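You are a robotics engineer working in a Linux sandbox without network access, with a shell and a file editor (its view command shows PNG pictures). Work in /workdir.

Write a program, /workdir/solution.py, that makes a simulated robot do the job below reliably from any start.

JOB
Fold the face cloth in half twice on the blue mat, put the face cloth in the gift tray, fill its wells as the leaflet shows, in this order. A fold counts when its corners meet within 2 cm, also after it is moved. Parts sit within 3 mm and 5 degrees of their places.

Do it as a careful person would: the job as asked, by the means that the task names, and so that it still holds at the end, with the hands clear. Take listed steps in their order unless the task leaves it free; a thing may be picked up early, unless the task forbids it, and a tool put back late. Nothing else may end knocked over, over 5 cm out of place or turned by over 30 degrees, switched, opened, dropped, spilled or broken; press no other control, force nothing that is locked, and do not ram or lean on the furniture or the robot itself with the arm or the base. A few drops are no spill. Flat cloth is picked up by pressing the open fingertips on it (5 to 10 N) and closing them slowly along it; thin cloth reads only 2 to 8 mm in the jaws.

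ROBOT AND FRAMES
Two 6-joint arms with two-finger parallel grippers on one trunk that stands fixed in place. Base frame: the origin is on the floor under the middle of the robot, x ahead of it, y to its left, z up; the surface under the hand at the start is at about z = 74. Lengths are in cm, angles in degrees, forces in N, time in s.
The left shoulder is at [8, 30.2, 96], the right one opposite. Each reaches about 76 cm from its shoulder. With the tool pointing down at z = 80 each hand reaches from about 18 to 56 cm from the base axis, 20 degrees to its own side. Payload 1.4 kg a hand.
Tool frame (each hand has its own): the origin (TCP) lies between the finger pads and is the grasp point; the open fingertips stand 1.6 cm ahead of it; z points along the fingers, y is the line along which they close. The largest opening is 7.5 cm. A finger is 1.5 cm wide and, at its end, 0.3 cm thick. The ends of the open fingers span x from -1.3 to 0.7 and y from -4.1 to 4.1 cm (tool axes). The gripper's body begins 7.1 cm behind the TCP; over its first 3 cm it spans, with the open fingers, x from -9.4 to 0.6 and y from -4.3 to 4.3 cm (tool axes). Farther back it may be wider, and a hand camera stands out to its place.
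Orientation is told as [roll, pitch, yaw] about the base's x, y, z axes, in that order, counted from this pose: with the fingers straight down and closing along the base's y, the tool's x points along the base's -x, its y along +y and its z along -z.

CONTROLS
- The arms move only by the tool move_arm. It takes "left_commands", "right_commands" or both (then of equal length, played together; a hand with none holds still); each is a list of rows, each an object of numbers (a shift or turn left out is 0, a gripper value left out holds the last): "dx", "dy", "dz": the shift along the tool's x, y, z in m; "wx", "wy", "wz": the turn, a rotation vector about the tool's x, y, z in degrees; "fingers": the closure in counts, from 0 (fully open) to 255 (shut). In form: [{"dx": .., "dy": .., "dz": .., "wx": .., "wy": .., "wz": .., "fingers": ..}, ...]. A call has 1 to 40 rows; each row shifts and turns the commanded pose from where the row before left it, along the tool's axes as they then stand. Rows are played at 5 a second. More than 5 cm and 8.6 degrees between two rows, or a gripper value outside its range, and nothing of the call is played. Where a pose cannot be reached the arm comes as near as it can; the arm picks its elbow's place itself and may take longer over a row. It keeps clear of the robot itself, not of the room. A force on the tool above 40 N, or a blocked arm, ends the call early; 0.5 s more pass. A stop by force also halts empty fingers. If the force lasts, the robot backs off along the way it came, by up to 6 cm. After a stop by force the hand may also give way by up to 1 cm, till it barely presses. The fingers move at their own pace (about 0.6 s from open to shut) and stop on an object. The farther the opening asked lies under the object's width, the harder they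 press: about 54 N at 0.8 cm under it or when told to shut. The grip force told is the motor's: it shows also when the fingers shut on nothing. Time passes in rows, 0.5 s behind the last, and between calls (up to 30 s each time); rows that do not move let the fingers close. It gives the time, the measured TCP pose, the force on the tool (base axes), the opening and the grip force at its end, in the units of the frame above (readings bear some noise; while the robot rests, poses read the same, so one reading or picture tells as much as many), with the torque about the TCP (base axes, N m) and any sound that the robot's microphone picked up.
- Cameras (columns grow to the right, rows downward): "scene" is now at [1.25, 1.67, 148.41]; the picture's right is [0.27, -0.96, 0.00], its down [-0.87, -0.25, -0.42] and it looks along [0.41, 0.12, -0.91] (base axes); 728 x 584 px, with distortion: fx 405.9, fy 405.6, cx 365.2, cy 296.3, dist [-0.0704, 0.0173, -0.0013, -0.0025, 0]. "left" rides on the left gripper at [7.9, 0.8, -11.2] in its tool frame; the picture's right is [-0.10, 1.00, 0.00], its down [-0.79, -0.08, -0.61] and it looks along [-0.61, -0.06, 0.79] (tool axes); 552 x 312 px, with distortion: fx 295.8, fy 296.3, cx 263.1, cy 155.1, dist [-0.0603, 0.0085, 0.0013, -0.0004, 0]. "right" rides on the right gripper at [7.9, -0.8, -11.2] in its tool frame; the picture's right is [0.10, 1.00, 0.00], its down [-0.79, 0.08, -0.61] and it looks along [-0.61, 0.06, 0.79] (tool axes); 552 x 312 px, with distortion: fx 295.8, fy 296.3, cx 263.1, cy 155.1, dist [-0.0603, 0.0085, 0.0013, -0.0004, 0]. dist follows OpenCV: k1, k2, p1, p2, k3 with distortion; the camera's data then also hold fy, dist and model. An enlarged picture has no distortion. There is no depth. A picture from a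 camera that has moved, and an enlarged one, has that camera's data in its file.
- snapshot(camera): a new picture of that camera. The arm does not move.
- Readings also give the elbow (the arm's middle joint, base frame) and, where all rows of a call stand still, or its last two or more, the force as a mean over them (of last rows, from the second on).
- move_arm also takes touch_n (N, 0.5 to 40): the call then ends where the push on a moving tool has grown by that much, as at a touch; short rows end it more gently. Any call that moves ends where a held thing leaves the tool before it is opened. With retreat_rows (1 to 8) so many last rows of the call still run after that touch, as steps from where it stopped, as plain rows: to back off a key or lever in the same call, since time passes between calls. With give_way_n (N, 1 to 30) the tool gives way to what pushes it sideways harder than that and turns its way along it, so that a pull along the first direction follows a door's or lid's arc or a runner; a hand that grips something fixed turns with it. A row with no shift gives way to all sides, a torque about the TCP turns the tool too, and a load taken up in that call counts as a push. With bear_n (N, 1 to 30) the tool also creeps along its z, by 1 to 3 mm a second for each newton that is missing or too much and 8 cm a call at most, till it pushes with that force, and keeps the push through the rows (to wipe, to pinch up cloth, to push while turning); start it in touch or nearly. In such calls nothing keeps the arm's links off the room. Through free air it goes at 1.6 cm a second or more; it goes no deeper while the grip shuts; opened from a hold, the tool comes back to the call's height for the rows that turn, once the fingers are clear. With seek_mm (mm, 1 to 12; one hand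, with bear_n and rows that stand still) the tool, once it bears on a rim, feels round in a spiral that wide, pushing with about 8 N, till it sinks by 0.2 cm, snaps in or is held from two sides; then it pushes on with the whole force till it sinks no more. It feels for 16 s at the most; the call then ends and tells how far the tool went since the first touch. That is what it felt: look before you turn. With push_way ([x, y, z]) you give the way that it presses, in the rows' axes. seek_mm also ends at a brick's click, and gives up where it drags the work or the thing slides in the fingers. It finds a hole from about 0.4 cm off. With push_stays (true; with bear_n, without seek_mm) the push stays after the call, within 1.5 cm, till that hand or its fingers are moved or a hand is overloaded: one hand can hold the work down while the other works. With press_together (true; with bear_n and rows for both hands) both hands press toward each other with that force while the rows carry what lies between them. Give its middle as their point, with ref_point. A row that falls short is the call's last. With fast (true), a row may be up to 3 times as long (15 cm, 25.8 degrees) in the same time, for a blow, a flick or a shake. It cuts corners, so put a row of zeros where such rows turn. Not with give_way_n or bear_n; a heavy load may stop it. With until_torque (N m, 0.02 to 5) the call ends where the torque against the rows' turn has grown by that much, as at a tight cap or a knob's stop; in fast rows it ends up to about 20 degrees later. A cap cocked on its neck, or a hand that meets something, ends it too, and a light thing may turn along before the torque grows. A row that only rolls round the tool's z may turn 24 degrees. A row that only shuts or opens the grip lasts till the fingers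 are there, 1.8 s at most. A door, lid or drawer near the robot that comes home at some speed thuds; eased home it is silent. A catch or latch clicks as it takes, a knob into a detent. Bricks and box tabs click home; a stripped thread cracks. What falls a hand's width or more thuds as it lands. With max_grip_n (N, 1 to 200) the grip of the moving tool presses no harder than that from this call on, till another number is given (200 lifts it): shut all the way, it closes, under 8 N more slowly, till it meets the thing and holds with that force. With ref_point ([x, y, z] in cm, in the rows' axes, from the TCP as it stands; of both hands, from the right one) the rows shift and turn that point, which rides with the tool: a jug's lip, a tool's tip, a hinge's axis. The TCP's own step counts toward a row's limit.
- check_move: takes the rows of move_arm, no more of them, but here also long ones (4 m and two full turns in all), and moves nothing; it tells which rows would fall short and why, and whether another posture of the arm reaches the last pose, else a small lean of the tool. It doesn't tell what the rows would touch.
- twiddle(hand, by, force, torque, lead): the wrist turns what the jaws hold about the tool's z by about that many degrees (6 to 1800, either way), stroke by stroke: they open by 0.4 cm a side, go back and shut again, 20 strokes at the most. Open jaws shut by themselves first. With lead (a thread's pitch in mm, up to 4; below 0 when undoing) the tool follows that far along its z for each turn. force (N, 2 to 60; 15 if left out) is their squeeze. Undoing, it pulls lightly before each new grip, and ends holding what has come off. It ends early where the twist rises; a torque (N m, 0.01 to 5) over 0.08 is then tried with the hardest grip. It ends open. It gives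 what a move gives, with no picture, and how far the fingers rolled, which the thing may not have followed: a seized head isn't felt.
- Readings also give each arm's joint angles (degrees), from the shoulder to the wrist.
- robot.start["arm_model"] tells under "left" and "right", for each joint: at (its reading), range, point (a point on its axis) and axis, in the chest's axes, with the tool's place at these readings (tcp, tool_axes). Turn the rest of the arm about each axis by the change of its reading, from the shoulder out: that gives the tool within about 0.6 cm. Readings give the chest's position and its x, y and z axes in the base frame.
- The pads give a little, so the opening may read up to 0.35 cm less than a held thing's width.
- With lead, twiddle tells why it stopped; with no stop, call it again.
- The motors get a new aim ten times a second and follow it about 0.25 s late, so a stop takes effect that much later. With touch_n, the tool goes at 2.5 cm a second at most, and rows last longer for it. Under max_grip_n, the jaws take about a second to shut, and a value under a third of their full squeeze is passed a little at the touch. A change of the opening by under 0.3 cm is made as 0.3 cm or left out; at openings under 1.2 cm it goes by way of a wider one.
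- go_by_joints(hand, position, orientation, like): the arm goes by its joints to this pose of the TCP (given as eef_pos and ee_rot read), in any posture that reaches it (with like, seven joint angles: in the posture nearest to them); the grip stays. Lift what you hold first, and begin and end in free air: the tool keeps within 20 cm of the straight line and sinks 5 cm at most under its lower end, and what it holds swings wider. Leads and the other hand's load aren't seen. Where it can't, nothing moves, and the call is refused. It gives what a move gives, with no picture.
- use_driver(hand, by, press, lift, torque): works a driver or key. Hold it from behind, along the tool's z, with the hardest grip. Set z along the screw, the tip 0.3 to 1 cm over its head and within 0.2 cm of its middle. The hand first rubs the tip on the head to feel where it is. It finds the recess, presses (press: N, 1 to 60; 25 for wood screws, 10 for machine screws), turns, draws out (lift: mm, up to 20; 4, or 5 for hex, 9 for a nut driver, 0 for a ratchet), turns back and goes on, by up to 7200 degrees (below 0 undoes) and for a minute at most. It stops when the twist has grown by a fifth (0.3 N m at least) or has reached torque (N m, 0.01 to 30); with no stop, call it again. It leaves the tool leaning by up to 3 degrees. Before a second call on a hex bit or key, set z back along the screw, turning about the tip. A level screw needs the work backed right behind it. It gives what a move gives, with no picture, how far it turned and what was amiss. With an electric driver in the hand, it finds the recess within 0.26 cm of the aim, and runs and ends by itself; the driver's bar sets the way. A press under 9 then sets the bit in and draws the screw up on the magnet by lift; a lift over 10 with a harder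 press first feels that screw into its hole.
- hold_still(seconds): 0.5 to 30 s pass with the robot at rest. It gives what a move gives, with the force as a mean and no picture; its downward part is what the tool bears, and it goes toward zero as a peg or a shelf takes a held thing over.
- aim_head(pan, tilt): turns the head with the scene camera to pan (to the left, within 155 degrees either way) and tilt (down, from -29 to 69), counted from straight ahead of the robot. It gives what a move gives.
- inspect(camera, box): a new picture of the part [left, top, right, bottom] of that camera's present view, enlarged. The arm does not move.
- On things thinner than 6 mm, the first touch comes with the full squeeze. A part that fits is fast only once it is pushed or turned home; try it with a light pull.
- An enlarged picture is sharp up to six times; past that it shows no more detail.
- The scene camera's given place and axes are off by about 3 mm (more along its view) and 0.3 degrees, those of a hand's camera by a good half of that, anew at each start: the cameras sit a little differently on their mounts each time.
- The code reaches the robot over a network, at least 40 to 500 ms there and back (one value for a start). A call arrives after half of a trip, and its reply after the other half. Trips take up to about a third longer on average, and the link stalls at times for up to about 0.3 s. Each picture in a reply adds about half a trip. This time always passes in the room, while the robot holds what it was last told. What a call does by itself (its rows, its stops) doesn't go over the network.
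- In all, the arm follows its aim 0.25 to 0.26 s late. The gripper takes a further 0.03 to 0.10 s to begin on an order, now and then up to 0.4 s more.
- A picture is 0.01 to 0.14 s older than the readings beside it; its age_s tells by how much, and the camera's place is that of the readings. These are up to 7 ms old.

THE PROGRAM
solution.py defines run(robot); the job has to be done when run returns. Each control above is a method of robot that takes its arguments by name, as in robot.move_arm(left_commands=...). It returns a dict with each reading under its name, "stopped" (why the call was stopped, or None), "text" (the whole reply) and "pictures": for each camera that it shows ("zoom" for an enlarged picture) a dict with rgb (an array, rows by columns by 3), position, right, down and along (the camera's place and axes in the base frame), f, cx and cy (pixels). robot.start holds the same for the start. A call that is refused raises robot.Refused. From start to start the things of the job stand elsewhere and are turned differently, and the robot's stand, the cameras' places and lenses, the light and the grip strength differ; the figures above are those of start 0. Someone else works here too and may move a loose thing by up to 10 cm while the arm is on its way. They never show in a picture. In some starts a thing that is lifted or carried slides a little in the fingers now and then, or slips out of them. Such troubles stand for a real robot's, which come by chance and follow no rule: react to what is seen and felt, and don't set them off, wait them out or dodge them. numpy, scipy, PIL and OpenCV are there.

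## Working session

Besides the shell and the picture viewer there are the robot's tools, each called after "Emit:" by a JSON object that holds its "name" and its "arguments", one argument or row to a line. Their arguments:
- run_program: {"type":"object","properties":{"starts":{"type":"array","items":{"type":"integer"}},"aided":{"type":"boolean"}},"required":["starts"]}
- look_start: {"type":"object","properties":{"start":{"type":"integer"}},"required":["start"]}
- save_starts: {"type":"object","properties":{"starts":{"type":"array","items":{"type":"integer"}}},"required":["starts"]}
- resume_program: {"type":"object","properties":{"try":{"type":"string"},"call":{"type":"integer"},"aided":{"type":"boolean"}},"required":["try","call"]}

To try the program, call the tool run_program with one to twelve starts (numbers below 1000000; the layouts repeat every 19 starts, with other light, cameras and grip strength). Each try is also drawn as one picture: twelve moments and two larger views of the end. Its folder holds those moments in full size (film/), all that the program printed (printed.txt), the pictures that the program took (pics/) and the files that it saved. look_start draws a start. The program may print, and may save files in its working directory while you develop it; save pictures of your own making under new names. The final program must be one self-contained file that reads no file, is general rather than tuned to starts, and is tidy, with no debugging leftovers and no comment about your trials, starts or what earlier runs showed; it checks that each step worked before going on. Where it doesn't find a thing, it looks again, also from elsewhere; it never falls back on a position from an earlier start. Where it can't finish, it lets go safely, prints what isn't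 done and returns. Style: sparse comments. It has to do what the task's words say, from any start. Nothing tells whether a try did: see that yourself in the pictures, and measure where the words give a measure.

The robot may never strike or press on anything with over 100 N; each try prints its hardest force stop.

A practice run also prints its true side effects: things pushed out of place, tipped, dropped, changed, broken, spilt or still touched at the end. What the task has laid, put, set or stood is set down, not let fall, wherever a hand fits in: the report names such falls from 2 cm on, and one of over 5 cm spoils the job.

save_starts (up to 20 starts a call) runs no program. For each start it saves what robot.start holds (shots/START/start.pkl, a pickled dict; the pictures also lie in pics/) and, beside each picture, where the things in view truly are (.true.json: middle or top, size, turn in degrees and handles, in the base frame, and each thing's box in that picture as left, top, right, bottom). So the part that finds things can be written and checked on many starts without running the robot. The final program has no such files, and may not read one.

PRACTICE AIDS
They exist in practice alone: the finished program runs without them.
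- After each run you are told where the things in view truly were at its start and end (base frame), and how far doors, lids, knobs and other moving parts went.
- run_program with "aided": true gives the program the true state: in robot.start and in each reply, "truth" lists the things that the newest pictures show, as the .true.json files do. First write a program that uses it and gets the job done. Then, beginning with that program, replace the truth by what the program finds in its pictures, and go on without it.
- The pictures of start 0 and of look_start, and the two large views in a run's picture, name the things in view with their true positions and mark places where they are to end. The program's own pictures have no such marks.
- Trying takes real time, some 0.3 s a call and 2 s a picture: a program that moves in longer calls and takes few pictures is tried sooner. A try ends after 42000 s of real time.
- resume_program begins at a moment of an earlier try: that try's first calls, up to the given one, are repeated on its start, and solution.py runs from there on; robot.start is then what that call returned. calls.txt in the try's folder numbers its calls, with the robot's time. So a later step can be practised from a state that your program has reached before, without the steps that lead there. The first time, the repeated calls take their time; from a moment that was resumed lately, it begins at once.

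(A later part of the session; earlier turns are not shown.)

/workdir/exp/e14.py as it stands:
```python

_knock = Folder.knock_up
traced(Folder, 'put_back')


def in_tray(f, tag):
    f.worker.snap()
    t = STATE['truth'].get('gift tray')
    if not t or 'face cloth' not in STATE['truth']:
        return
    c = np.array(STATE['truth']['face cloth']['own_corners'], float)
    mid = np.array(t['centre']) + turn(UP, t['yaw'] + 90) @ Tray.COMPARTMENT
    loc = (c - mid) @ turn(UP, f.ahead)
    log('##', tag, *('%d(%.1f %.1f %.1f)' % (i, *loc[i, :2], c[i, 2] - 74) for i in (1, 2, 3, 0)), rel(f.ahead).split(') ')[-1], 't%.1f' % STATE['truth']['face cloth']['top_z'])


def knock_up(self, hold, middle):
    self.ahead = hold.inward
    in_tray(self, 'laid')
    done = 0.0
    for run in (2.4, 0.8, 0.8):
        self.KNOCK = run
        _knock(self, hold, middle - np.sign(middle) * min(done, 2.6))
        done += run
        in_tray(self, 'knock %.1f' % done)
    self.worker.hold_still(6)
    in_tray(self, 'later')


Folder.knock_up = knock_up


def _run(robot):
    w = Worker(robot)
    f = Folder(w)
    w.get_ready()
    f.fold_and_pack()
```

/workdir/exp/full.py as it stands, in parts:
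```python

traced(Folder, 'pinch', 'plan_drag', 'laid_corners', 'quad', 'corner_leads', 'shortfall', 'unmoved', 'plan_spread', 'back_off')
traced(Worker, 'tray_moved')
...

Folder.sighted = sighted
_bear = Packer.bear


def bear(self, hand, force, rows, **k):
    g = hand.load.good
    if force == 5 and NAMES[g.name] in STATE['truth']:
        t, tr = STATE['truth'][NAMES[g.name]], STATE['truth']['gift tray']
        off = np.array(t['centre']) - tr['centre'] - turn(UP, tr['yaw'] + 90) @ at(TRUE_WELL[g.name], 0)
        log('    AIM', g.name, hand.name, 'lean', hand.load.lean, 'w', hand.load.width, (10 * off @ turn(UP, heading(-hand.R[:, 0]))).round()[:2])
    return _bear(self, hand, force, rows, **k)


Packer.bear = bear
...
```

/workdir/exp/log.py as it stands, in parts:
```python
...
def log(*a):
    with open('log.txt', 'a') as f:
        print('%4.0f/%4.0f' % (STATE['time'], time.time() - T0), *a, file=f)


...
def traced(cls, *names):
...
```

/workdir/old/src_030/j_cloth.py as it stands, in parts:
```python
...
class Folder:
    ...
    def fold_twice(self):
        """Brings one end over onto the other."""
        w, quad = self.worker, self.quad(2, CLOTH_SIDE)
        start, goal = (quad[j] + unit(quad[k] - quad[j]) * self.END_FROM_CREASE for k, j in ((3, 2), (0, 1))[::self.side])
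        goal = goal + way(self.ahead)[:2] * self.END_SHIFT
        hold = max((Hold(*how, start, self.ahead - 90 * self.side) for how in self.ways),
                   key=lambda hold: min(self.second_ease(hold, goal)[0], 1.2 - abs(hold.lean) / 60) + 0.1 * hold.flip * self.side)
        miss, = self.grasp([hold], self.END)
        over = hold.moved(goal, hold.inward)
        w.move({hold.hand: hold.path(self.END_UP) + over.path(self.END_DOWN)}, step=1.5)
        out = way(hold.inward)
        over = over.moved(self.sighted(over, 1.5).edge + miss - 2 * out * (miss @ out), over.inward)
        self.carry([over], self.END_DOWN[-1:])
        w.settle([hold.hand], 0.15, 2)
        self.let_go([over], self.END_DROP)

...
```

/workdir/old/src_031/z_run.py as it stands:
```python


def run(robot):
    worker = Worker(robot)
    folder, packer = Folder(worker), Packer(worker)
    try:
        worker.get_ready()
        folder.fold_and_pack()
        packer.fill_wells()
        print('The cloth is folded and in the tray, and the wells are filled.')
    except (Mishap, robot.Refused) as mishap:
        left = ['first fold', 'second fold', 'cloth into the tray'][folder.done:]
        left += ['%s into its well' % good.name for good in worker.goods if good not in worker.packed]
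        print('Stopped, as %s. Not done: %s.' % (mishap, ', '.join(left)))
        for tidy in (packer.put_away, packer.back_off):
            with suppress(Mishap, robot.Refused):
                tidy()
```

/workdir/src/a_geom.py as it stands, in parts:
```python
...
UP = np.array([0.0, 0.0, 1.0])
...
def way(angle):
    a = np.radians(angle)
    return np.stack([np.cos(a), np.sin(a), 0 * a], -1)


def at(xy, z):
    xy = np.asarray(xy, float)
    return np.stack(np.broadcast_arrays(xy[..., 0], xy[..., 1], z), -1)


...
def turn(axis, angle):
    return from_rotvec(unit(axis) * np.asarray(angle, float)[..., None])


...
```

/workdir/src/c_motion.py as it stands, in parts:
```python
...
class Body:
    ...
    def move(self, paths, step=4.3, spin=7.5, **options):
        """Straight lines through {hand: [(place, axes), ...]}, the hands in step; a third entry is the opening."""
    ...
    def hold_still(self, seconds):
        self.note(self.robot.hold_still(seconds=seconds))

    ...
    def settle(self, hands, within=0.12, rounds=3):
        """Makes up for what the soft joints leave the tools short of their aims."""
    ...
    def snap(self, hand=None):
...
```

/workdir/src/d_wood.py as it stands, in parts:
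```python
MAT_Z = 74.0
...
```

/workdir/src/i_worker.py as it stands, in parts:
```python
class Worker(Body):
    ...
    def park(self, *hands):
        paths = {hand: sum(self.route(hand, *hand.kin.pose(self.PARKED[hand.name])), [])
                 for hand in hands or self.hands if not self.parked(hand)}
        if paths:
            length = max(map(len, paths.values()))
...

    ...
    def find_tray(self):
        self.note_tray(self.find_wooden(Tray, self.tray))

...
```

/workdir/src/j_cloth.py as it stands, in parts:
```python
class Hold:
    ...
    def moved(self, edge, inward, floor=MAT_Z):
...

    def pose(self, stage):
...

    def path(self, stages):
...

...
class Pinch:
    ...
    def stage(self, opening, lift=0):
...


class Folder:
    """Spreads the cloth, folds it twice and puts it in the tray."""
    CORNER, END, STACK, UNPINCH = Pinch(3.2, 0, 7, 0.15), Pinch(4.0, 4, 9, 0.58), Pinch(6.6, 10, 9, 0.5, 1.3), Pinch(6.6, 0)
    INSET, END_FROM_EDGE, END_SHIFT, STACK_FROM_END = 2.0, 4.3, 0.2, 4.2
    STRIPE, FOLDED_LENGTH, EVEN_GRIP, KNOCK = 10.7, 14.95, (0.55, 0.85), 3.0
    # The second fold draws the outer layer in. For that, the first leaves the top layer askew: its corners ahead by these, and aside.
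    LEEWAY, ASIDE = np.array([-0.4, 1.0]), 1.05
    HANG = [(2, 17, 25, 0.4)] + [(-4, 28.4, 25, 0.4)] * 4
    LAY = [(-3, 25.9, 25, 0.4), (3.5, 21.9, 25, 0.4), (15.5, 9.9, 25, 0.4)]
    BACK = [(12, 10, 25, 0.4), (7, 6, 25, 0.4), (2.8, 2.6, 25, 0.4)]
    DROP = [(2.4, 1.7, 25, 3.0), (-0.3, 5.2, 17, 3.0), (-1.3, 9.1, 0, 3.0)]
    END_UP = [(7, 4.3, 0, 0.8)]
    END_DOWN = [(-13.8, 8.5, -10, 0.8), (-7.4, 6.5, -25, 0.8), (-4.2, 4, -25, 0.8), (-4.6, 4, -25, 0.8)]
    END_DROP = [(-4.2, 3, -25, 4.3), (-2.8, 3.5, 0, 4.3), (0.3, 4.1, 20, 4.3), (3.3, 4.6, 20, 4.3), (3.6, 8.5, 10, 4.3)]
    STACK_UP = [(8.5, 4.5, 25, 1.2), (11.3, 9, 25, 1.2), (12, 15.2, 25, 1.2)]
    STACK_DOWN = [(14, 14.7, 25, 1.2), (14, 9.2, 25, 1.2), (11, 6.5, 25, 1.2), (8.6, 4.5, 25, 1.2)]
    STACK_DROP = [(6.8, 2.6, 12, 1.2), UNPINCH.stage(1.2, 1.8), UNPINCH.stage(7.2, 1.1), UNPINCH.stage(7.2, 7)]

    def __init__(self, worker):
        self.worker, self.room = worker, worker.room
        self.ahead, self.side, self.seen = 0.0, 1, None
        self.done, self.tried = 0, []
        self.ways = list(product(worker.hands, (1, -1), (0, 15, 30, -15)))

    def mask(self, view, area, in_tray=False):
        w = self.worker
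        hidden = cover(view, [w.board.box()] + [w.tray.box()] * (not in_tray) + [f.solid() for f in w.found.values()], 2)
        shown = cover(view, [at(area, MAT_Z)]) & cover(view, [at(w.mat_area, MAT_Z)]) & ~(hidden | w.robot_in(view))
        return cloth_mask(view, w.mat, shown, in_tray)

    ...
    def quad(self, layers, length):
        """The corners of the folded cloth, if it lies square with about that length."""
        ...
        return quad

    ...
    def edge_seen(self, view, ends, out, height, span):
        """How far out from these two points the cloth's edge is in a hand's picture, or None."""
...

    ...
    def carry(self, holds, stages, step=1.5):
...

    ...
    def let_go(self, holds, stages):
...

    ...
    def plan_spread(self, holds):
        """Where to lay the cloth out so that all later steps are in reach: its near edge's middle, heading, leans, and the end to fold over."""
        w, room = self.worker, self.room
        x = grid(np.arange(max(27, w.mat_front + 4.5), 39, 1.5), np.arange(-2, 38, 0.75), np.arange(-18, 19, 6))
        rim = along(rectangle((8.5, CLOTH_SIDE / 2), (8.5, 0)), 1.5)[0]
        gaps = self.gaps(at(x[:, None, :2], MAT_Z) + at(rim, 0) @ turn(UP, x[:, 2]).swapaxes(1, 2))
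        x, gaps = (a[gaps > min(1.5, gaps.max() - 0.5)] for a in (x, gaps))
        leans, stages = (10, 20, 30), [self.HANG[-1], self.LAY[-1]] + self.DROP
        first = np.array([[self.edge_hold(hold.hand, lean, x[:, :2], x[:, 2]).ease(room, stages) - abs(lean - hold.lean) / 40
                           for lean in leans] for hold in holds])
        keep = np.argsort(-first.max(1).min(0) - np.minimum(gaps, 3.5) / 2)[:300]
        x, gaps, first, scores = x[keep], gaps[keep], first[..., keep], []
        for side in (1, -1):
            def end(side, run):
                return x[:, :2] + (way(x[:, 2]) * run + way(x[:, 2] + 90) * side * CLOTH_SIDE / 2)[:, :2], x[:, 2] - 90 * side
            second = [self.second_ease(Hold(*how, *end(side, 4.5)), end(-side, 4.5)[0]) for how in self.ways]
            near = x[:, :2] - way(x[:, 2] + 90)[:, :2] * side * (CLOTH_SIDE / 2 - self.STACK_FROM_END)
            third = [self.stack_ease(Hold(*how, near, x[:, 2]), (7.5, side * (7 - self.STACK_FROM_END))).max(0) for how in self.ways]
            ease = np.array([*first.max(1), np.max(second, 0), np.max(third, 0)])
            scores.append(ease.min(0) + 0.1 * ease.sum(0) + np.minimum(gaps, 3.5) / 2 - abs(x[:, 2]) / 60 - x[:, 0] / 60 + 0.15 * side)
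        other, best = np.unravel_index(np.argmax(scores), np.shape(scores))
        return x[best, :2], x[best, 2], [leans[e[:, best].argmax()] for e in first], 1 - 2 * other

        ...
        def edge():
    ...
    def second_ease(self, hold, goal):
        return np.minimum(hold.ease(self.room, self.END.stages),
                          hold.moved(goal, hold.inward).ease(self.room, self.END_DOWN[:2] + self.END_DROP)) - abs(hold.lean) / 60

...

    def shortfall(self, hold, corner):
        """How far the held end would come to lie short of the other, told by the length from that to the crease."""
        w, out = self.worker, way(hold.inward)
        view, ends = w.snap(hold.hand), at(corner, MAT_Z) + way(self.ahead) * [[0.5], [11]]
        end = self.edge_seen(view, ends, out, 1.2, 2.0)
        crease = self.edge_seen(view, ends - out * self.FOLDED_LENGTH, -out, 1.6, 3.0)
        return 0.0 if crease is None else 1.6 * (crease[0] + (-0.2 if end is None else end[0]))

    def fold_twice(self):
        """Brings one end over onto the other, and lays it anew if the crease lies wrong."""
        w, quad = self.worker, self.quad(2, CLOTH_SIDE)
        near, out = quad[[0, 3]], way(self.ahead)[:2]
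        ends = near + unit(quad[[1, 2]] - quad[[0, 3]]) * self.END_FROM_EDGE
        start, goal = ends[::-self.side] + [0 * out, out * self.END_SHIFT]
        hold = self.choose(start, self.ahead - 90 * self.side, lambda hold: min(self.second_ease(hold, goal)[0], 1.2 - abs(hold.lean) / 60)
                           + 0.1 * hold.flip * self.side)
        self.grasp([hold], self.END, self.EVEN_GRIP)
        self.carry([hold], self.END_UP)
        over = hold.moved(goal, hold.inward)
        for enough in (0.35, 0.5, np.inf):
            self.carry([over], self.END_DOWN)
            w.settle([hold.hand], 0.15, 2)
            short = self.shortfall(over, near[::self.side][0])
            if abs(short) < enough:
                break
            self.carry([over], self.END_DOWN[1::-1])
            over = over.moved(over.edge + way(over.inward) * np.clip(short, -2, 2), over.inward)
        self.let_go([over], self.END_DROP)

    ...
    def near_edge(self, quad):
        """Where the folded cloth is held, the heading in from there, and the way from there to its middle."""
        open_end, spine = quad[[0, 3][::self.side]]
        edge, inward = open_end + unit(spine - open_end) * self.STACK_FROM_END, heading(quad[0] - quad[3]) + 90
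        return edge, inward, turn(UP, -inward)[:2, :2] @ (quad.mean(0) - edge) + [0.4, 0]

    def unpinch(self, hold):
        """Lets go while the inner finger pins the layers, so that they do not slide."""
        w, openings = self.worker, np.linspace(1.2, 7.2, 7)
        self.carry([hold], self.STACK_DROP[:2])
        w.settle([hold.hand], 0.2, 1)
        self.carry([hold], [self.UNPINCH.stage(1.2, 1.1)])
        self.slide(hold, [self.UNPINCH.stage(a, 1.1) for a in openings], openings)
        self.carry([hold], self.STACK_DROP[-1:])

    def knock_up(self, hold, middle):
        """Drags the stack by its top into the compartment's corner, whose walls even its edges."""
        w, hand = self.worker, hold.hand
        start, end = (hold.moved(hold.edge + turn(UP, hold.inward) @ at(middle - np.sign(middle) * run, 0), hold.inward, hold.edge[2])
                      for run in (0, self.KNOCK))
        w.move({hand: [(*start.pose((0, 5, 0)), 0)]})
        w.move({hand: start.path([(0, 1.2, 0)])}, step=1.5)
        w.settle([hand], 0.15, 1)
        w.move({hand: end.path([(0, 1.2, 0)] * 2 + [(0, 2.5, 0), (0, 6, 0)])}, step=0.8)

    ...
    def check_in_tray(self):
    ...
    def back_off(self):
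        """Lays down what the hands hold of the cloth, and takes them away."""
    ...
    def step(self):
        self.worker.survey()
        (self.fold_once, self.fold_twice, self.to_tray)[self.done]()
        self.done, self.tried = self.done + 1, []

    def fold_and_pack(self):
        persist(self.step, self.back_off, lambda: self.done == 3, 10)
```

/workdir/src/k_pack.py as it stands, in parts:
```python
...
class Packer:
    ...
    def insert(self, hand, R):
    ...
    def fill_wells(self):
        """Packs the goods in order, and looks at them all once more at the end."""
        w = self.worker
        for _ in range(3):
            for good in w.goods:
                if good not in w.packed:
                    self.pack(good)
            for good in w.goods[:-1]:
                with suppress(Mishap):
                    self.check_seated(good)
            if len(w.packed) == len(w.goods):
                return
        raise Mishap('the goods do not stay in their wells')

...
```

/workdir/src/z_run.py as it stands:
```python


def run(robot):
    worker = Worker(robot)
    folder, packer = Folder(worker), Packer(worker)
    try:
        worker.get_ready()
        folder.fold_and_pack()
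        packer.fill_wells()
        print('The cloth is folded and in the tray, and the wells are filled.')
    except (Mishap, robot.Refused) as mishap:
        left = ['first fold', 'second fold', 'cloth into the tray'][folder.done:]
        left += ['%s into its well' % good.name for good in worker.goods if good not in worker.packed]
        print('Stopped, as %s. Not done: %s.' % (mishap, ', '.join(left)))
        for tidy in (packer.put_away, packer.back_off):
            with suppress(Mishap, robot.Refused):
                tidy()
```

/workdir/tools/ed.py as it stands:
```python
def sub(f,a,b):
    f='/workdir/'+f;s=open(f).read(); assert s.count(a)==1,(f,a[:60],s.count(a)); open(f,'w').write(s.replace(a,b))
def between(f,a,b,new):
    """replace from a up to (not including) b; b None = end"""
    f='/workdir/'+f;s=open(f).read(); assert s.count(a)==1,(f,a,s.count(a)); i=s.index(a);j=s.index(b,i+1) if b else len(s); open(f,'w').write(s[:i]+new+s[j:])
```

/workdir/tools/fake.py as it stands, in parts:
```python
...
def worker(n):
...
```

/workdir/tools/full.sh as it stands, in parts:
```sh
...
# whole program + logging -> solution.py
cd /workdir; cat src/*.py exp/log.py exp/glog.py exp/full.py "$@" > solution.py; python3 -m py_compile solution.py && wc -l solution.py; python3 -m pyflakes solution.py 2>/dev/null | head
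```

```bash
cd /workdir && python3 - <<'EOF'
import sys; sys.path.insert(0,'tools')
from ed import *
f='src/j_cloth.py'
sub(f,"2.0, 4.3, 0.2, 4.2","2.0, 4.3, 0.35, 4.2")
sub(f,"STRIPE, FOLDED_LENGTH, EVEN_GRIP, KNOCK = 10.7, 14.95, (0.55, 0.85), 3.0","STRIPE, EVEN_GRIP, SPRING_BACK, KNOCK = 10.7, (0.55, 0.78), 2.0, 4.2")
sub(f,"np.array([-0.4, 1.0]), 1.05","np.array([-0.25, 0.65]), 0.85")
sub(f,"""    END_UP = [(7, 4.3, 0, 0.8)]
    END_DOWN = [(-13.8, 8.5, -10, 0.8), (-7.4, 6.5, -25, 0.8), (-4.2, 4, -25, 0.8), (-4.6, 4, -25, 0.8)]
    END_DROP = [(-4.2, 3, -25, 4.3), (-2.8, 3.5, 0, 4.3), (0.3, 4.1, 20, 4.3), (3.3, 4.6, 20, 4.3), (3.6, 8.5, 10, 4.3)]
""","""    END_UP = [(7, 4.3, 0, 0.8)]
    END_OVER = [(-13.5, 8.5, -10, 0.8), (-7.1, 6.5, -25, 0.8)]
    END_DOWN = [(-3.9, 4, -25, 0.8), (-4.25, 4, -25, 0.8)]
    END_DROP = [(-3.85, 3, -25, 4.3), (-2.5, 3.5, 0, 4.3), (0.6, 4.1, 20, 4.3), (3.6, 4.6, 20, 4.3), (3.9, 8.5, 10, 4.3)]
""")
sub(f,"UNPINCH.stage(7.2, 1.1), UNPINCH.stage(7.2, 7)]","UNPINCH.stage(5.4, 1.1), UNPINCH.stage(5.4, 7)]")
sub(f,"np.linspace(1.2, 7.2, 7)","np.linspace(1.2, 5.4, 6)")
sub(f,"self.END_DOWN[:2] + self.END_DROP","self.END_OVER + self.END_DROP")
between(f,"    def shortfall(","    def fold_twice(","""    def onto_end(self, hold, corner):
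        \"\"\"The hold, moved onto the end that lies at this corner as the hand's own camera sees it.\"\"\"
        out = way(hold.inward)
        offsets = self.edge_seen(self.worker.snap(hold.hand), at(corner, MAT_Z) + way(self.ahead) * [[0.5], [11]], out, 1.2, 2.4)
        return hold.moved(hold.edge + out * (-0.3 if offsets is None else offsets[0]), hold.inward)

""")
sub(f,'''"""Brings one end over onto the other, and lays it anew if the crease lies wrong."""''','''"""Brings one end over onto the other."""''')
between(f,"        for enough in (0.35, 0.5, np.inf):","        self.let_go([over], self.END_DROP)","""        self.carry([over], self.END_OVER)
        over = self.onto_end(over, near[::self.side][0])
        self.carry([over], self.END_DOWN)
        w.settle([hold.hand], 0.15, 2)
""")
sub(f,"(quad.mean(0) - edge) + [0.4, 0]","(quad.mean(0) - edge) + [self.SPRING_BACK, 0]")
sub(f,"(7.5, side * (7 - self.STACK_FROM_END))","(7.2 + self.SPRING_BACK, side * (7 - self.STACK_FROM_END))")
sub('exp/full.py',"'shortfall', ","")
sub('exp/full.py',"Folder.sighted = sighted\n","""Folder.sighted = sighted
_onto = Folder.onto_end


def onto_end(self, hold, corner):
    out = _onto(self, hold, corner)
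    log('    onto_end %.2f' % ((out.edge - hold.edge) @ way(hold.inward)))
    return out


Folder.onto_end = onto_end
traced(Folder, 'put_back')
""")
sub('exp/e14.py',"traced(Folder, 'put_back')\n","")
sub('exp/e14.py',"""    for run in (2.4, 0.8, 0.8):
        self.KNOCK = run
        _knock(self, hold, middle - np.sign(middle) * min(done, 2.6))""","""    for run in (3.8, 1.0, 1.0):
        self.KNOCK = run
        _knock(self, hold, middle, min(done, 2.8))""")
sub('exp/e14.py',"""    self.worker.hold_still(6)
    in_tray(self, 'later')
""","")
sub('exp/e14.py',"_knock = Folder.knock_up\n","""

def _knock(self, hold, middle, done):
    w, hand = self.worker, hold.hand
    start, end = (hold.moved(hold.edge + turn(UP, hold.inward) @ at(middle - np.sign(middle) * run, 0), hold.inward, hold.edge[2])
                  for run in (done, done + self.KNOCK))
    w.move({hand: [(*start.pose((0, 5, 0)), 0)]})
    w.move({hand: start.path([(0, 1.3, 0)])}, step=1.5)
    w.settle([hand], 0.15, 1)
    w.move({hand: end.path([(0, 1.3, 0)] * 2 + [(0, 2.5, 0), (0, 6, 0)])}, step=0.8)
""")
sub(f,"start.path([(0, 1.2, 0)])","start.path([(0, 1.3, 0)])")
sub(f,"[(0, 1.2, 0)] * 2","[(0, 1.3, 0)] * 2")
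EOF
sed -n '/def fold_twice/,/def check_in_tray/p' src/j_cloth.py
```

```text
    def fold_twice(self):
        """Brings one end over onto the other."""
        w, quad = self.worker, self.quad(2, CLOTH_SIDE)
        near, out = quad[[0, 3]], way(self.ahead)[:2]
        ends = near + unit(quad[[1, 2]] - quad[[0, 3]]) * self.END_FROM_EDGE
        start, goal = ends[::-self.side] + [0 * out, out * self.END_SHIFT]
        hold = self.choose(start, self.ahead - 90 * self.side, lambda hold: min(self.second_ease(hold, goal)[0], 1.2 - abs(hold.lean) / 60)
                           + 0.1 * hold.flip * self.side)
        self.grasp([hold], self.END, self.EVEN_GRIP)
        self.carry([hold], self.END_UP)
        over = hold.moved(goal, hold.inward)
        self.carry([over], self.END_OVER)
        over = self.onto_end(over, near[::self.side][0])
        self.carry([over], self.END_DOWN)
        w.settle([hold.hand], 0.15, 2)
        self.let_go([over], self.END_DROP)

    def stack_ease(self, hold, middle):
        there = self.tray_holds(hold, middle).ease(self.room, self.STACK_DOWN[:2] + self.STACK_DROP)
        return np.minimum(hold.ease(self.room, self.STACK.stages + self.STACK_UP[-1:]), there[:, None]) - abs(hold.lean) / 60

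    def near_edge(self, quad):
        """Where the folded cloth is held, the heading in from there, and the way from there to its middle."""
        open_end, spine = quad[[0, 3][::self.side]]
        edge, inward = open_end + unit(spine - open_end) * self.STACK_FROM_END, heading(quad[0] - quad[3]) + 90
        return edge, inward, turn(UP, -inward)[:2, :2] @ (quad.mean(0) - edge) + [self.SPRING_BACK, 0]

    def unpinch(self, hold):
        """Lets go while the inner finger pins the layers, so that they do not slide."""
        w, openings = self.worker, np.linspace(1.2, 5.4, 6)
        self.carry([hold], self.STACK_DROP[:2])
        w.settle([hold.hand], 0.2, 1)
        self.carry([hold], [self.UNPINCH.stage(1.2, 1.1)])
        self.slide(hold, [self.UNPINCH.stage(a, 1.1) for a in openings], openings)
        self.carry([hold], self.STACK_DROP[-1:])

    def knock_up(self, hold, middle):
        """Drags the stack by its top into the compartment's corner, whose walls even its edges."""
        w, hand = self.worker, hold.hand
        start, end = (hold.moved(hold.edge + turn(UP, hold.inward) @ at(middle - np.sign(middle) * run, 0), hold.inward, hold.edge[2])
                      for run in (0, self.KNOCK))
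        w.move({hand: [(*start.pose((0, 5, 0)), 0)]})
        w.move({hand: start.path([(0, 1.3, 0)])}, step=1.5)
        w.settle([hand], 0.15, 1)
        w.move({hand: end.path([(0, 1.3, 0)] * 2 + [(0, 2.5, 0), (0, 6, 0)])}, step=0.8)

    def to_tray(self):
        """Lifts the folded cloth by its near edge and drags it down into the tray."""
        w, (edge, inward, middle) = self.worker, self.near_edge(self.quad(4, CLOTH_SIDE / 2))

        def scores(hold):
            turns = wrap(self.tray_holds(hold, middle).inward - inward)
            return np.minimum(self.stack_ease(hold, middle)[:, 0], 1.2 - abs(hold.lean) / 60) - abs(turns) / 600
        hold = self.choose(edge, inward, lambda hold: scores(hold).max())
        hand = hold.hand
        self.grasp([hold], self.STACK)
        self.carry([hold], self.STACK_UP)
        w.settle([hand], 0.3, 1)
        for _ in range(4):
            there, best = self.tray_holds(hold, middle), scores(hold).argmax()
            over = hold.moved(there.edge[best], there.inward[best], there.edge[best, 2])
            above = over.pose(self.STACK_DOWN[0])
            w.move({hand: list(zip(*hand.kin.arc(hand.aim, above, 4))) + [above] * 3}, step=2.5)
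            if not w.tray_moved(self.hanging([hand])):
                self.carry([over], self.STACK_DOWN[1:])
                if not w.tray_moved(self.hanging([hand])):
                    break
                self.carry([over], self.STACK_UP)
        self.unpinch(over)
        self.knock_up(over, middle)
        w.park(hand)
        self.ahead = over.inward
        self.check_in_tray()

    def check_in_tray(self):
```

```bash
cd /workdir && python3 - <<'EOF'
import sys; sys.path.insert(0,'tools')
from ed import *
f='src/j_cloth.py'
sub(f,"""        return hold.moved(hold.edge + out * (-0.3 if offsets is None else offsets[0]), hold.inward)
""","""        return hold.moved(hold.edge + out * ((at(corner, MAT_Z) - hold.edge) @ out + (-0.3 if offsets is None else offsets[0])), hold.inward)
""")
sub(f,"""        self.unpinch(over)
        self.knock_up(over, middle)
        w.park(hand)
        self.ahead = over.inward
        self.check_in_tray()
""","""        with suppress(Mishap):
            self.unpinch(over)
            self.knock_up(over, middle)
        self.back_off()
""")
sub(f,"(self.fold_once, self.fold_twice, self.to_tray)[self.done]()","(self.fold_once, self.fold_twice, self.to_tray, self.check_in_tray)[self.done]()")
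sub(f,"lambda: self.done == 3, 10)","lambda: self.done == 4, 11)")
sub(f,"""        w = self.worker
        w.find_tray()
        area =""","""        w = self.worker
        area =""")
sub('src/z_run.py',"['first fold', 'second fold', 'cloth into the tray'][folder.done:]","['first fold', 'second fold'][folder.done:] + ['cloth into the tray'] * (not worker.cloth_packed)")
EOF
cat tools/t72.py | head -30; python3 tools/t72.py data/r031_* 2>&1 | cut -c1-200
```

```text
"""insertions: aim error and depth of each try"""
import sys,re
for r in sys.argv[1:]:
    L=open('/workdir/'+r+'/log.txt').read().split('\n');out=[];cur=None
    for k,l in enumerate(L):
        if ' feel d' in l: fs=re.search(r' s(\d\.\d+)',l)[1]
        if ' well d' in l: cur=None
        m=re.search(r'AIM (\w+) (\w)\w+ lean (\S+) w (\S+) \[(.*)\]',l)
        if m:
            h=re.search(r'try_well (\S+)',L[k+2]);e=','.join('%d'%float(x) for x in m[5].split())
            if cur is None: cur=['%s %s%s s%s'%(m[1][:3],m[2],m[3],fs)];out.append(cur)
            cur.append('(%s)%s'%(e,'%.1f'%float(h[1]) if h else '?'))
    print(r[-7:],' | '.join(' '.join(c) for c in out))
031_133 tin l40 s1.19 (-6,-3)-0.1 | fiz r20 s1.27 (-13,-2)-0.1 | bot l30 s0.81 (2,1)-0.2 | bru r10 s0.93 (1,2)1.2 (4,0)1.2 (-1,1)0.2 | soa l30 s1.23 (3,0)0.1
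031_135 tin l10 s1.16 (-2,1)0.3 | fiz l20 s1.21 (-2,1)-0.3 | bot l10 s1.08 (-1,1)0.1 | bru l10 s1.06 (-1,1)0.0 | soa l30 s1.19 (2,0)1.2 (3,2)1.2 (-1,1)0.1
031_140 tin l40 s0.98 (0,0)-0.1 | fiz r10 s1.31 (0,0)0.2 | bot l30 s0.84 (2,1)0.9 (4,0)1.2 (-2,2)0.0 | bru r10 s1.15 (1,-1)0.1 | soa l30 s1.23 (-1,2)-0.2
031_143 tin l40 s1.11 (-2,1)-0.1 | fiz r30 s1.09 (-2,3)0.4 (0,1)0.4 (-5,1)0.3 | bot l40 s0.85 (1,1)0.9 (3,0)0.9 (-1,-1)0.0 | bru r30 s0.97 (6,3)1.4 (6,2)1.4 (0,3)1.6 (5,3)1.6 (5,1)1.4 | bru r30 s0.90 
031_146 tin r10 s0.97 (-1,0)0.2 | fiz r30 s1.06 (3,2)0.2 | bot r10 s1.14 (1,1)0.0 | bru r10 s0.96 (2,0)1.1 (5,-1)1.1 (-1,0)0.4 (2,2)1.1 (3,-3)1.1 (0,0)0.4 | soa r10 s1.23 (3,1)1.3 (6,1)1.3 (2,2)0.1
031_147 tin r10 s0.98 (-2,-1)0.2 | fiz r10 s1.27 (1,-1)0.2 | bot r10 s1.16 (2,-2)0.1 | bru r10 s0.91 (0,0)0.6 (3,0)1.4 (-2,0)1.3 (2,3)1.3 (0,-3)1.3 (0,-1)0.6 | soa r10 s1.25 (1,-2)0.3
```

```bash
cd /workdir && wc -l src/*.py && cat src/k_pack.py
```

```text
   136 src/a_geom.py
    86 src/b_kin.py
   187 src/c_motion.py
   223 src/d_wood.py
    50 src/e_colour.py
   275 src/f_goods.py
   117 src/g_clothsee.py
    77 src/h_room.py
   253 src/i_worker.py
   466 src/j_cloth.py
   347 src/k_pack.py
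    17 src/z_run.py
  2234 total


PAD = np.array([-0.3, 0.0, 0.9])
YAWS = np.arange(0.0, 360.0, 15.0)


def turns_left(R):
    """By how many quarter turns a good with these axes is from standing upright."""
    return int(round(1 - R[2, 2]))


class Grip:
    """The fingers on a good that lies level with these axes; p and R are the good's pose in the tool's axes."""

    def __init__(self, good, axes, yaw, lean):
        self.good, self.yaw, self.lean = good, yaw, lean
        self.R = grip_axes(yaw, lean).T @ axes
        self.p = PAD - self.R[:, 2] * good.handle * (turns_left(axes) < 2)
        self.width = good.extent(self.R[1])
        self.opening = min(self.width + 1.8, 7.5)
        self.cost = abs(lean - 10) / 100 + self.width / 20

    @property
    def points(self):
        return self.good.corners @ self.R.T + self.p

    def tool(self, p, R):
        """The tool's pose when the good has this one."""
        R = R @ self.R.T
        return p - R @ self.p, R

    def leans(self):
        """The leans at which the good can be set down, each with its axes there at no yaw."""
        leans = [lean for lean in self.lean + np.array([0, -90, 90]) if abs(lean) < 65]
        return [(lean, self.good.levelled(grip_axes(0, lean) @ self.R)) for lean in leans]


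def grips_on(good, axes):
    upright = abs(axes[2, 2]) > 0.9
    yaws = YAWS if good.round and upright else heading(axes[:, 0 if upright else 2]) + 90 * np.arange(4)
    grips = [Grip(good, axes, yaw, lean) for yaw in yaws for lean in (range(-20, 41, 10) if upright else range(-45, 51, 5))]
    return [grip for grip in grips if grip.width < 6.8 and (good.name != 'brush' or abs(grip.R[1, 2]) < 0.5 or not upright)]


class Planner:
    """Chooses a good's next move: into its well, or to a spot on the mat from which it gets nearer to that."""
    ENOUGH = 0.25

    def __init__(self, worker, good, failed=()):
        self.worker, self.room, self.good, self.failed, self.known = worker, worker.room, good, failed, {}
        spots = at(grid(np.arange(max(26, worker.mat_front + 6), 49, 3.0), np.arange(-12, 46, 3.0)), MAT_Z)
        gaps = self.room.gap(spots[:, None], but=[good.name], far=9.0)
        costs = dist(spots[:, :2], (34, 8)) / 40 - gaps / 6
        chosen = np.argsort(costs)[:36]
        chosen = chosen[gaps[chosen] > min(5.5, gaps.max() - 0.5)]
        self.spots, self.costs = spots[chosen], (costs[chosen] - costs.min()) / 2

    def ease(self, hand, p, R, opening, back):
        return np.minimum(*(self.room.ease(hand, q, R, opening, [self.good.name]) for q in (p, p + back))).clip(max=1.0)

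    def at_pick(self, hand, grips, found):
        p, R = map(np.array, zip(*(grip.tool(found.p, found.R) for grip in grips)))
        ease = np.zeros(len(grips))
        for opening in {grip.opening for grip in grips}:
            some = np.array([grip.opening == opening for grip in grips])
            ease[some] = self.ease(hand, p[some] + UP * 0.2, R[some], opening, -Packer.HOVER * R[some, :, 2])
        return ease - abs(R[:, 2, 1]) / 2

    def on_mat(self, hand, grip, lean, axes):
        """For each spot and yaw of the tool, how well the good is set down or picked up there."""
        height = self.good.extent(axes[2]) / 2 - (grip_axes(0, lean) @ grip.p)[2]
        key = hand, lean, round(height, 1)
            p, R = np.repeat(self.spots + UP * height, len(YAWS), 0), np.tile(grip_axes(YAWS, lean), (len(self.spots), 1, 1))
            self.known[key] = self.ease(hand, p + UP * 0.2, R, 7.0, -Packer.HOVER * R[..., 2]).reshape(-1, len(YAWS))

    def at_well(self, hand, grip):
        """How well the good goes into its well in this grip, and its best axes there."""
        seat, axes = seated(self.good, self.worker.tray), grip.leans()[0][1]
        yaws = YAWS if self.good.round else heading(seat.R[:, 0]) - heading(axes[:, 0]) + np.array([0, 180])
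        key = hand, grip.lean, grip.width, self.good.round or round(yaws[0]) % 360
            p, R = grip.tool(seat.p, turn(UP, yaws) @ axes)
            ease = np.minimum(self.ease(hand, p + UP * 0.7, R, grip.width + 0.8, 3.5 * UP) + 0.3, hand.margin(p, R) / 8)
            self.known[key] = ease.clip(max=1.0) + np.minimum(hand.margin(p, R), 40) / 400 - 0.1
        return self.known[key].max(), turn(UP, yaws[self.known[key].argmax()]) @ axes

    def onward(self, axes):
        """For each spot and each turn of the good there, how well its next step forward can be done."""
        key = tuple((axes[:, 2] if self.good.round else axes.ravel()).round().astype(int))
            best = np.full((len(self.spots), len(YAWS)), -1.0)
            for hand, grip in product(self.worker.hands, grips_on(self.good, axes)):
                goals = [self.on_mat(hand, grip, *down).max() for down in grip.leans() if turns_left(down[1]) < turns_left(axes)]
                goal = self.at_well(hand, grip)[0] if turns_left(axes) == 0 else max(goals, default=0)
                if goal > 0:
                    here = np.roll(self.on_mat(hand, grip, grip.lean, axes), -round(grip.yaw / 15), 1)
                    best = np.maximum(best, np.minimum(here, goal) - grip.cost / 2)
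            self.known[key] = best

    def moves(self, hand, grip, pick, direct):
        """Where the good can go in this grip: value, fit, hand, grip, place and axes; no place means its well."""
        turns = turns_left(grip.leans()[0][1])
        if direct and turns == 0:
            ease, axes = self.at_well(hand, grip)
            fit = min(pick, ease)
            yield fit + 0.1 * (pick + ease) + 3 * (fit > 2 * self.ENOUGH) - grip.cost, fit, hand, grip, None, axes
        for lean, axes in grip.leans():
            if turns_left(axes) <= turns:
                fit = np.minimum(pick, self.on_mat(hand, grip, lean, axes))
                value = fit + np.minimum(self.onward(axes), 0.8) - self.costs[:, None] - abs(wrap(YAWS - grip.yaw)) / 900 - grip.cost - 1
                value += (fit > self.ENOUGH) * (turns - turns_left(axes)) * 1.5
                i, j = np.unravel_index(value.argmax(), value.shape)
                yield value[i, j], fit[i, j], hand, grip, self.spots[i] + UP * self.good.extent(axes[2]) / 2, turn(UP, YAWS[j]) @ axes

    def choose(self, moves):
        def worth(move):
            value, _, hand, grip = move[:4]
            return value - 0.3 * sum(hand is h and grip.width == g.width and abs(grip.lean - g.lean) <= 10 for h, g in self.failed)
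        moves = [move for move in moves if move[1] > 0.05]
        if not moves:
            raise Mishap('the %s is out of reach' % self.good.name)
        self.best = max(moves, key=worth)
        return self.best[2:]

    def plan(self, found):
        level = self.good.levelled(found.R)
        grips, flat = grips_on(self.good, level), tilt_of(found.R @ level.T) < 6
        return self.choose(move for hand in self.worker.hands for grip, pick in zip(grips, self.at_pick(hand, grips, found))
                           if pick > 0 for move in self.moves(hand, grip, pick, flat))


class Packer:
    """Takes the goods to their wells."""
    HOVER = 6.0
    ASIDE = {'left': (15, 30, 88.5), 'right': (-25, 30, 88.5)}
    DEPTH = Tray.FOAM - Tray.FLOOR
    FEELERS = ((0.08, 0), (0.35, 0), (0.22, 180), (0.25, 75), (0.25, -75))

    def __init__(self, worker):
        self.worker, self.room, self.failed = worker, worker.room, []

    def pick(self, hand, grip, found):
        w = self.worker
        p, R = grip.tool(found.p, found.R)
        w.jaws([hand], grip.opening)
        w.travel(hand, p - R[:, 2] * self.HOVER, R)
        seen = found
        for back, reach, blurs in ((3.5, 0.5, COARSE), (1.8, 0.2, ())):
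            view, before = w.snap(hand), seen
            sight = Sight(view, w.mat, found.p, w.fingers_in(view, hand))
            seen = free_fit(sight, before, np.eye(3), np.array([reach, reach, 0.05, 1, 1, 2]), blurs + FINE)
            self.note('pick', hand, view, seen, before)
            if seen.score < 0.62 or dist(seen.p, before.p) > 3 * reach:
                raise Mishap('the %s is not where it was' % found.good.name)
            p = grip.tool(seen.p, found.R)[0]
            w.go(hand, p - R[:, 2] * back, R, step=2)
            w.settle([hand], 0.15, 1)
        w.go(hand, p, step=1)
        w.settle([hand], 0.15, 2)
        w.jaws([hand], 0, max_grip_n=30 if found.good.round else 48)
        if abs(hand.opening + 0.1 - grip.width) > 0.5:
            raise Mishap('the fingers did not close on the %s' % found.good.name)
        grip.p = grip.p + hand.R.T @ (p - hand.p) * [1, 0, 1]
        hand.load = grip
        w.lose(found.good, p)

    def note(self, *a):
        pass

    def feel(self, hand, view):
        """Finds how the good sits in the fingers."""
        w, grip = self.worker, hand.load
        held = Found(grip.good, hand.p + hand.R @ grip.p, hand.R @ grip.R)
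        sight = Sight(view, w.mat, held.p, w.fingers_in(view, hand))
        ray, across = unit(held.p - view.pos), hand.R[:, 1]
        seen = free_fit(sight, held, np.c_[np.cross(across, ray), across, ray], np.array([0.2, 0.08, 0.4, 0.2, 0.4, 0.3]), FINE)
        self.note('feel', hand, view, seen, held)
        grip.p, grip.R = hand.R.T @ (seen.p - hand.p), hand.R.T @ seen.R
        return seen

    def bear(self, hand, force, rows, **options):
        self.worker.stay(hand, rows, bear_n=force, push_way=(hand.R.T @ -UP).tolist(), **options)

    def release(self, hand, spare):
        w, width = self.worker, hand.load.width
        w.jaws([hand], min(width + spare, 7.5))
        hand.load = None
        hand.resync()
        w.go(hand, hand.p - unit(hand.R[:, 2] - UP) * self.HOVER, step=2)

    def set_down(self, hand, p, R):
        w, grip = self.worker, hand.load
        w.travel(hand, *grip.tool(p + UP * 1.5, R))
        self.feel(hand, w.snap(hand))
        w.go(hand, *grip.tool(p + UP * 0.4, R), step=1)
        w.settle([hand], 0.2, 1)
        self.bear(hand, 4, 6)
        found = Found(grip.good, at(hand.p + hand.R @ grip.p, p[2]), R)
        self.release(hand, 1.8)
        w.place(found)

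    def sight_well(self, hand, R):
        """Brings the good over its well; gives the tool's pose with the good seated, as the hand's camera sees both."""
        w, grip = self.worker, hand.load
        seat, drift = seated(grip.good, w.tray).p, np.zeros(6)
        w.travel(hand, *grip.tool(seat + UP * (self.DEPTH + 2.8), R))
        for prior, height in (((0.6, 0.4), 1.4), ((0.25, 0.15), 0.6)):
            view = w.snap(hand)
            held = self.feel(hand, view)
            hidden = cover(view.shifted(drift), w.others(grip.good) + w.cloth_solid(w.tray), 4)
            hidden |= w.fingers_in(view, hand) | cover(view, [held.solid()], 2)
            placed = place_camera(view.shifted(drift), w.tray, hidden, prior)
            if placed is None:
                raise Mishap('the tray is not where it was')
            drift = drift + placed[0]
            back = from_rotvec(-drift[:3])
            goal = Found(grip.good, view.pos + back @ (seat - view.pos - drift[3:]), back @ R)
            self.note('well', hand, view, goal, held)
            p, axes = grip.tool(goal.p, goal.R)
            self.lower(hand, p + UP * (self.DEPTH + height), axes)
        return p, axes

    def lower(self, hand, p, R):
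        """The joints' friction acts alike only on the way down, so each correction comes from above."""
        hand.resync()
        self.worker.move({hand: [(p + UP * 0.7, R), (p, R)]}, step=0.5)
        if dist(hand.p, p) > 1.5:
            raise Mishap('the well is out of reach')

    def try_well(self, hand, p, R):
        """Lets the good down at this pose of the tool; gives how far above that it comes to rest."""
        for _ in range(4):
            if dist(hand.p[:2], p[:2]) < 0.08 and hand.p[2] > p[2] + self.DEPTH + 0.2:
                break
            self.lower(hand, p + UP * (self.DEPTH + 0.6), R)
        self.bear(hand, 5, 8)
        return hand.p[2] - p[2]

    def insert(self, hand, R):
        w, good = self.worker, hand.load.good
        p, R = self.sight_well(hand, R)
        places, heights = [p + way(heading(-R[:, 0]) + angle) * shift for shift, angle in self.FEELERS], []
        for place in places:
            heights.append(self.try_well(hand, place, R))
            if heights[-1] < 0.35:
                break
        else:
            if min(heights) > 0.7 or self.try_well(hand, places[np.argmin(heights)], R) > 0.7:
                raise Mishap('the %s did not go into its well' % good.name)
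        self.release(hand, 0.8)

    def check_seated(self, good):
        """Looks whether the good stands in its well; if not, it counts as loose again."""
        w, seat = self.worker, seated(good, self.worker.tray)
        nearer = [solid for solid in w.others(good) if dist(solid.mean(0), w.view.pos) < dist(seat.p, w.view.pos)]
        sight = w.sight(w.zoom(w.view, seat.solid(), 12), seat.p, nearer + w.cloth_solid(w.tray), MAT_Z + Tray.FOAM)
        inside = free_fit(sight, seat, seat.R, np.array([0.1, 0.1, 0.03, 0.5, 0.5, 1.5]), FINE)
        amiss = free_fit(sight, seat, seat.R, np.array([0.5, 0.5, 0.5, 8, 8, 8]), COARSE + FINE)
        self.note('seat', None, sight.view, inside, amiss)
        w.packed = [other for other in w.packed if other is not good]
        if inside.score < max(0.7, amiss.score - 0.15) or dist(inside.p, seat.p) > 0.36:
            w.lose(good, seat.p)
            if amiss.score > 0.9:
                w.place(amiss)
            raise Mishap('the %s does not sit in its well' % good.name)
        w.packed.append(good)
        w.place(seat)

    def onward(self, hand, direct):
        planner = Planner(self.worker, hand.load.good)
        return planner.choose(planner.moves(hand, hand.load, 1.0, direct))[2:]

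    def deliver(self, hand, p, R):
        w, grip = self.worker, hand.load
        if p is not None:
            self.set_down(hand, p, R)
            return w.park(hand)
        self.failed.append((hand, grip))
        self.insert(hand, R)
        w.park(hand)
        w.find_tray()
        self.check_seated(grip.good)

    def step(self, good):
        """Makes the good's next move. One that did not go in is set down for a new grip, unless the tray was moved."""
        w = self.worker
        for hand in w.hands:
            if hand.load:
                return self.deliver(hand, *self.onward(hand, w.tray_moved()))
        w.survey()
        if good.name not in w.found:
            raise Mishap('the %s is not to be seen' % good.name)
        found = w.close_look(w.found[good.name])
        if dist(found.p, seated(good, w.tray).p) < 0.4 and tilt_of(found.R) < 8:
            return w.packed.append(good)
        try:
            hand, grip, p, R = Planner(w, good, self.failed).plan(found)
            self.failed.append((hand, grip))
            self.pick(hand, grip, found)
            self.failed.pop()
        except Mishap:
            w.doubt(found)
            raise
        self.deliver(hand, p, R)

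    def back_off(self):
        """Gets the hands out of the way after a mishap; a good that is still held goes aside, out of the tray's sight line."""
        w = self.worker
        for hand in w.hands:
            hand.resync()
            if hand.load and hand.opening > hand.load.width - 0.6:
                w.go(hand, hand.p + UP * 3)
                w.travel(hand, *hand.kin.pose(np.r_[self.ASIDE[hand.name], hand.kin.polar(hand.p, hand.R)[3:]]))
            elif not w.parked(hand):
                if hand.load:
                    w.lose(hand.load.good, hand.p)
                hand.load = None
                w.jaws([hand], min(7.5, hand.opening + 1.5), may_stop=True)
                w.go(hand, hand.p - unit(hand.R[:, 2] - UP) * self.HOVER, step=2, may_stop=True)
                w.park(hand)

    def pack(self, good):
        self.failed = []
        persist(lambda: self.step(good), self.back_off, lambda: good in self.worker.packed, 14)

    def fill_wells(self):
        """Packs the goods in order, and looks at them all once more at the end."""
        w = self.worker
        for _ in range(3):
            for good in w.goods:
                if good not in w.packed:
                    self.pack(good)
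            for good in w.goods[:-1]:
                with suppress(Mishap):
                    self.check_seated(good)
            if len(w.packed) == len(w.goods):
                return
        raise Mishap('the goods do not stay in their wells')

    def put_away(self):
        """Sets a good that is still held down on the mat."""
        for hand in self.worker.hands:
            if hand.load:
                self.set_down(hand, *self.onward(hand, False))
```

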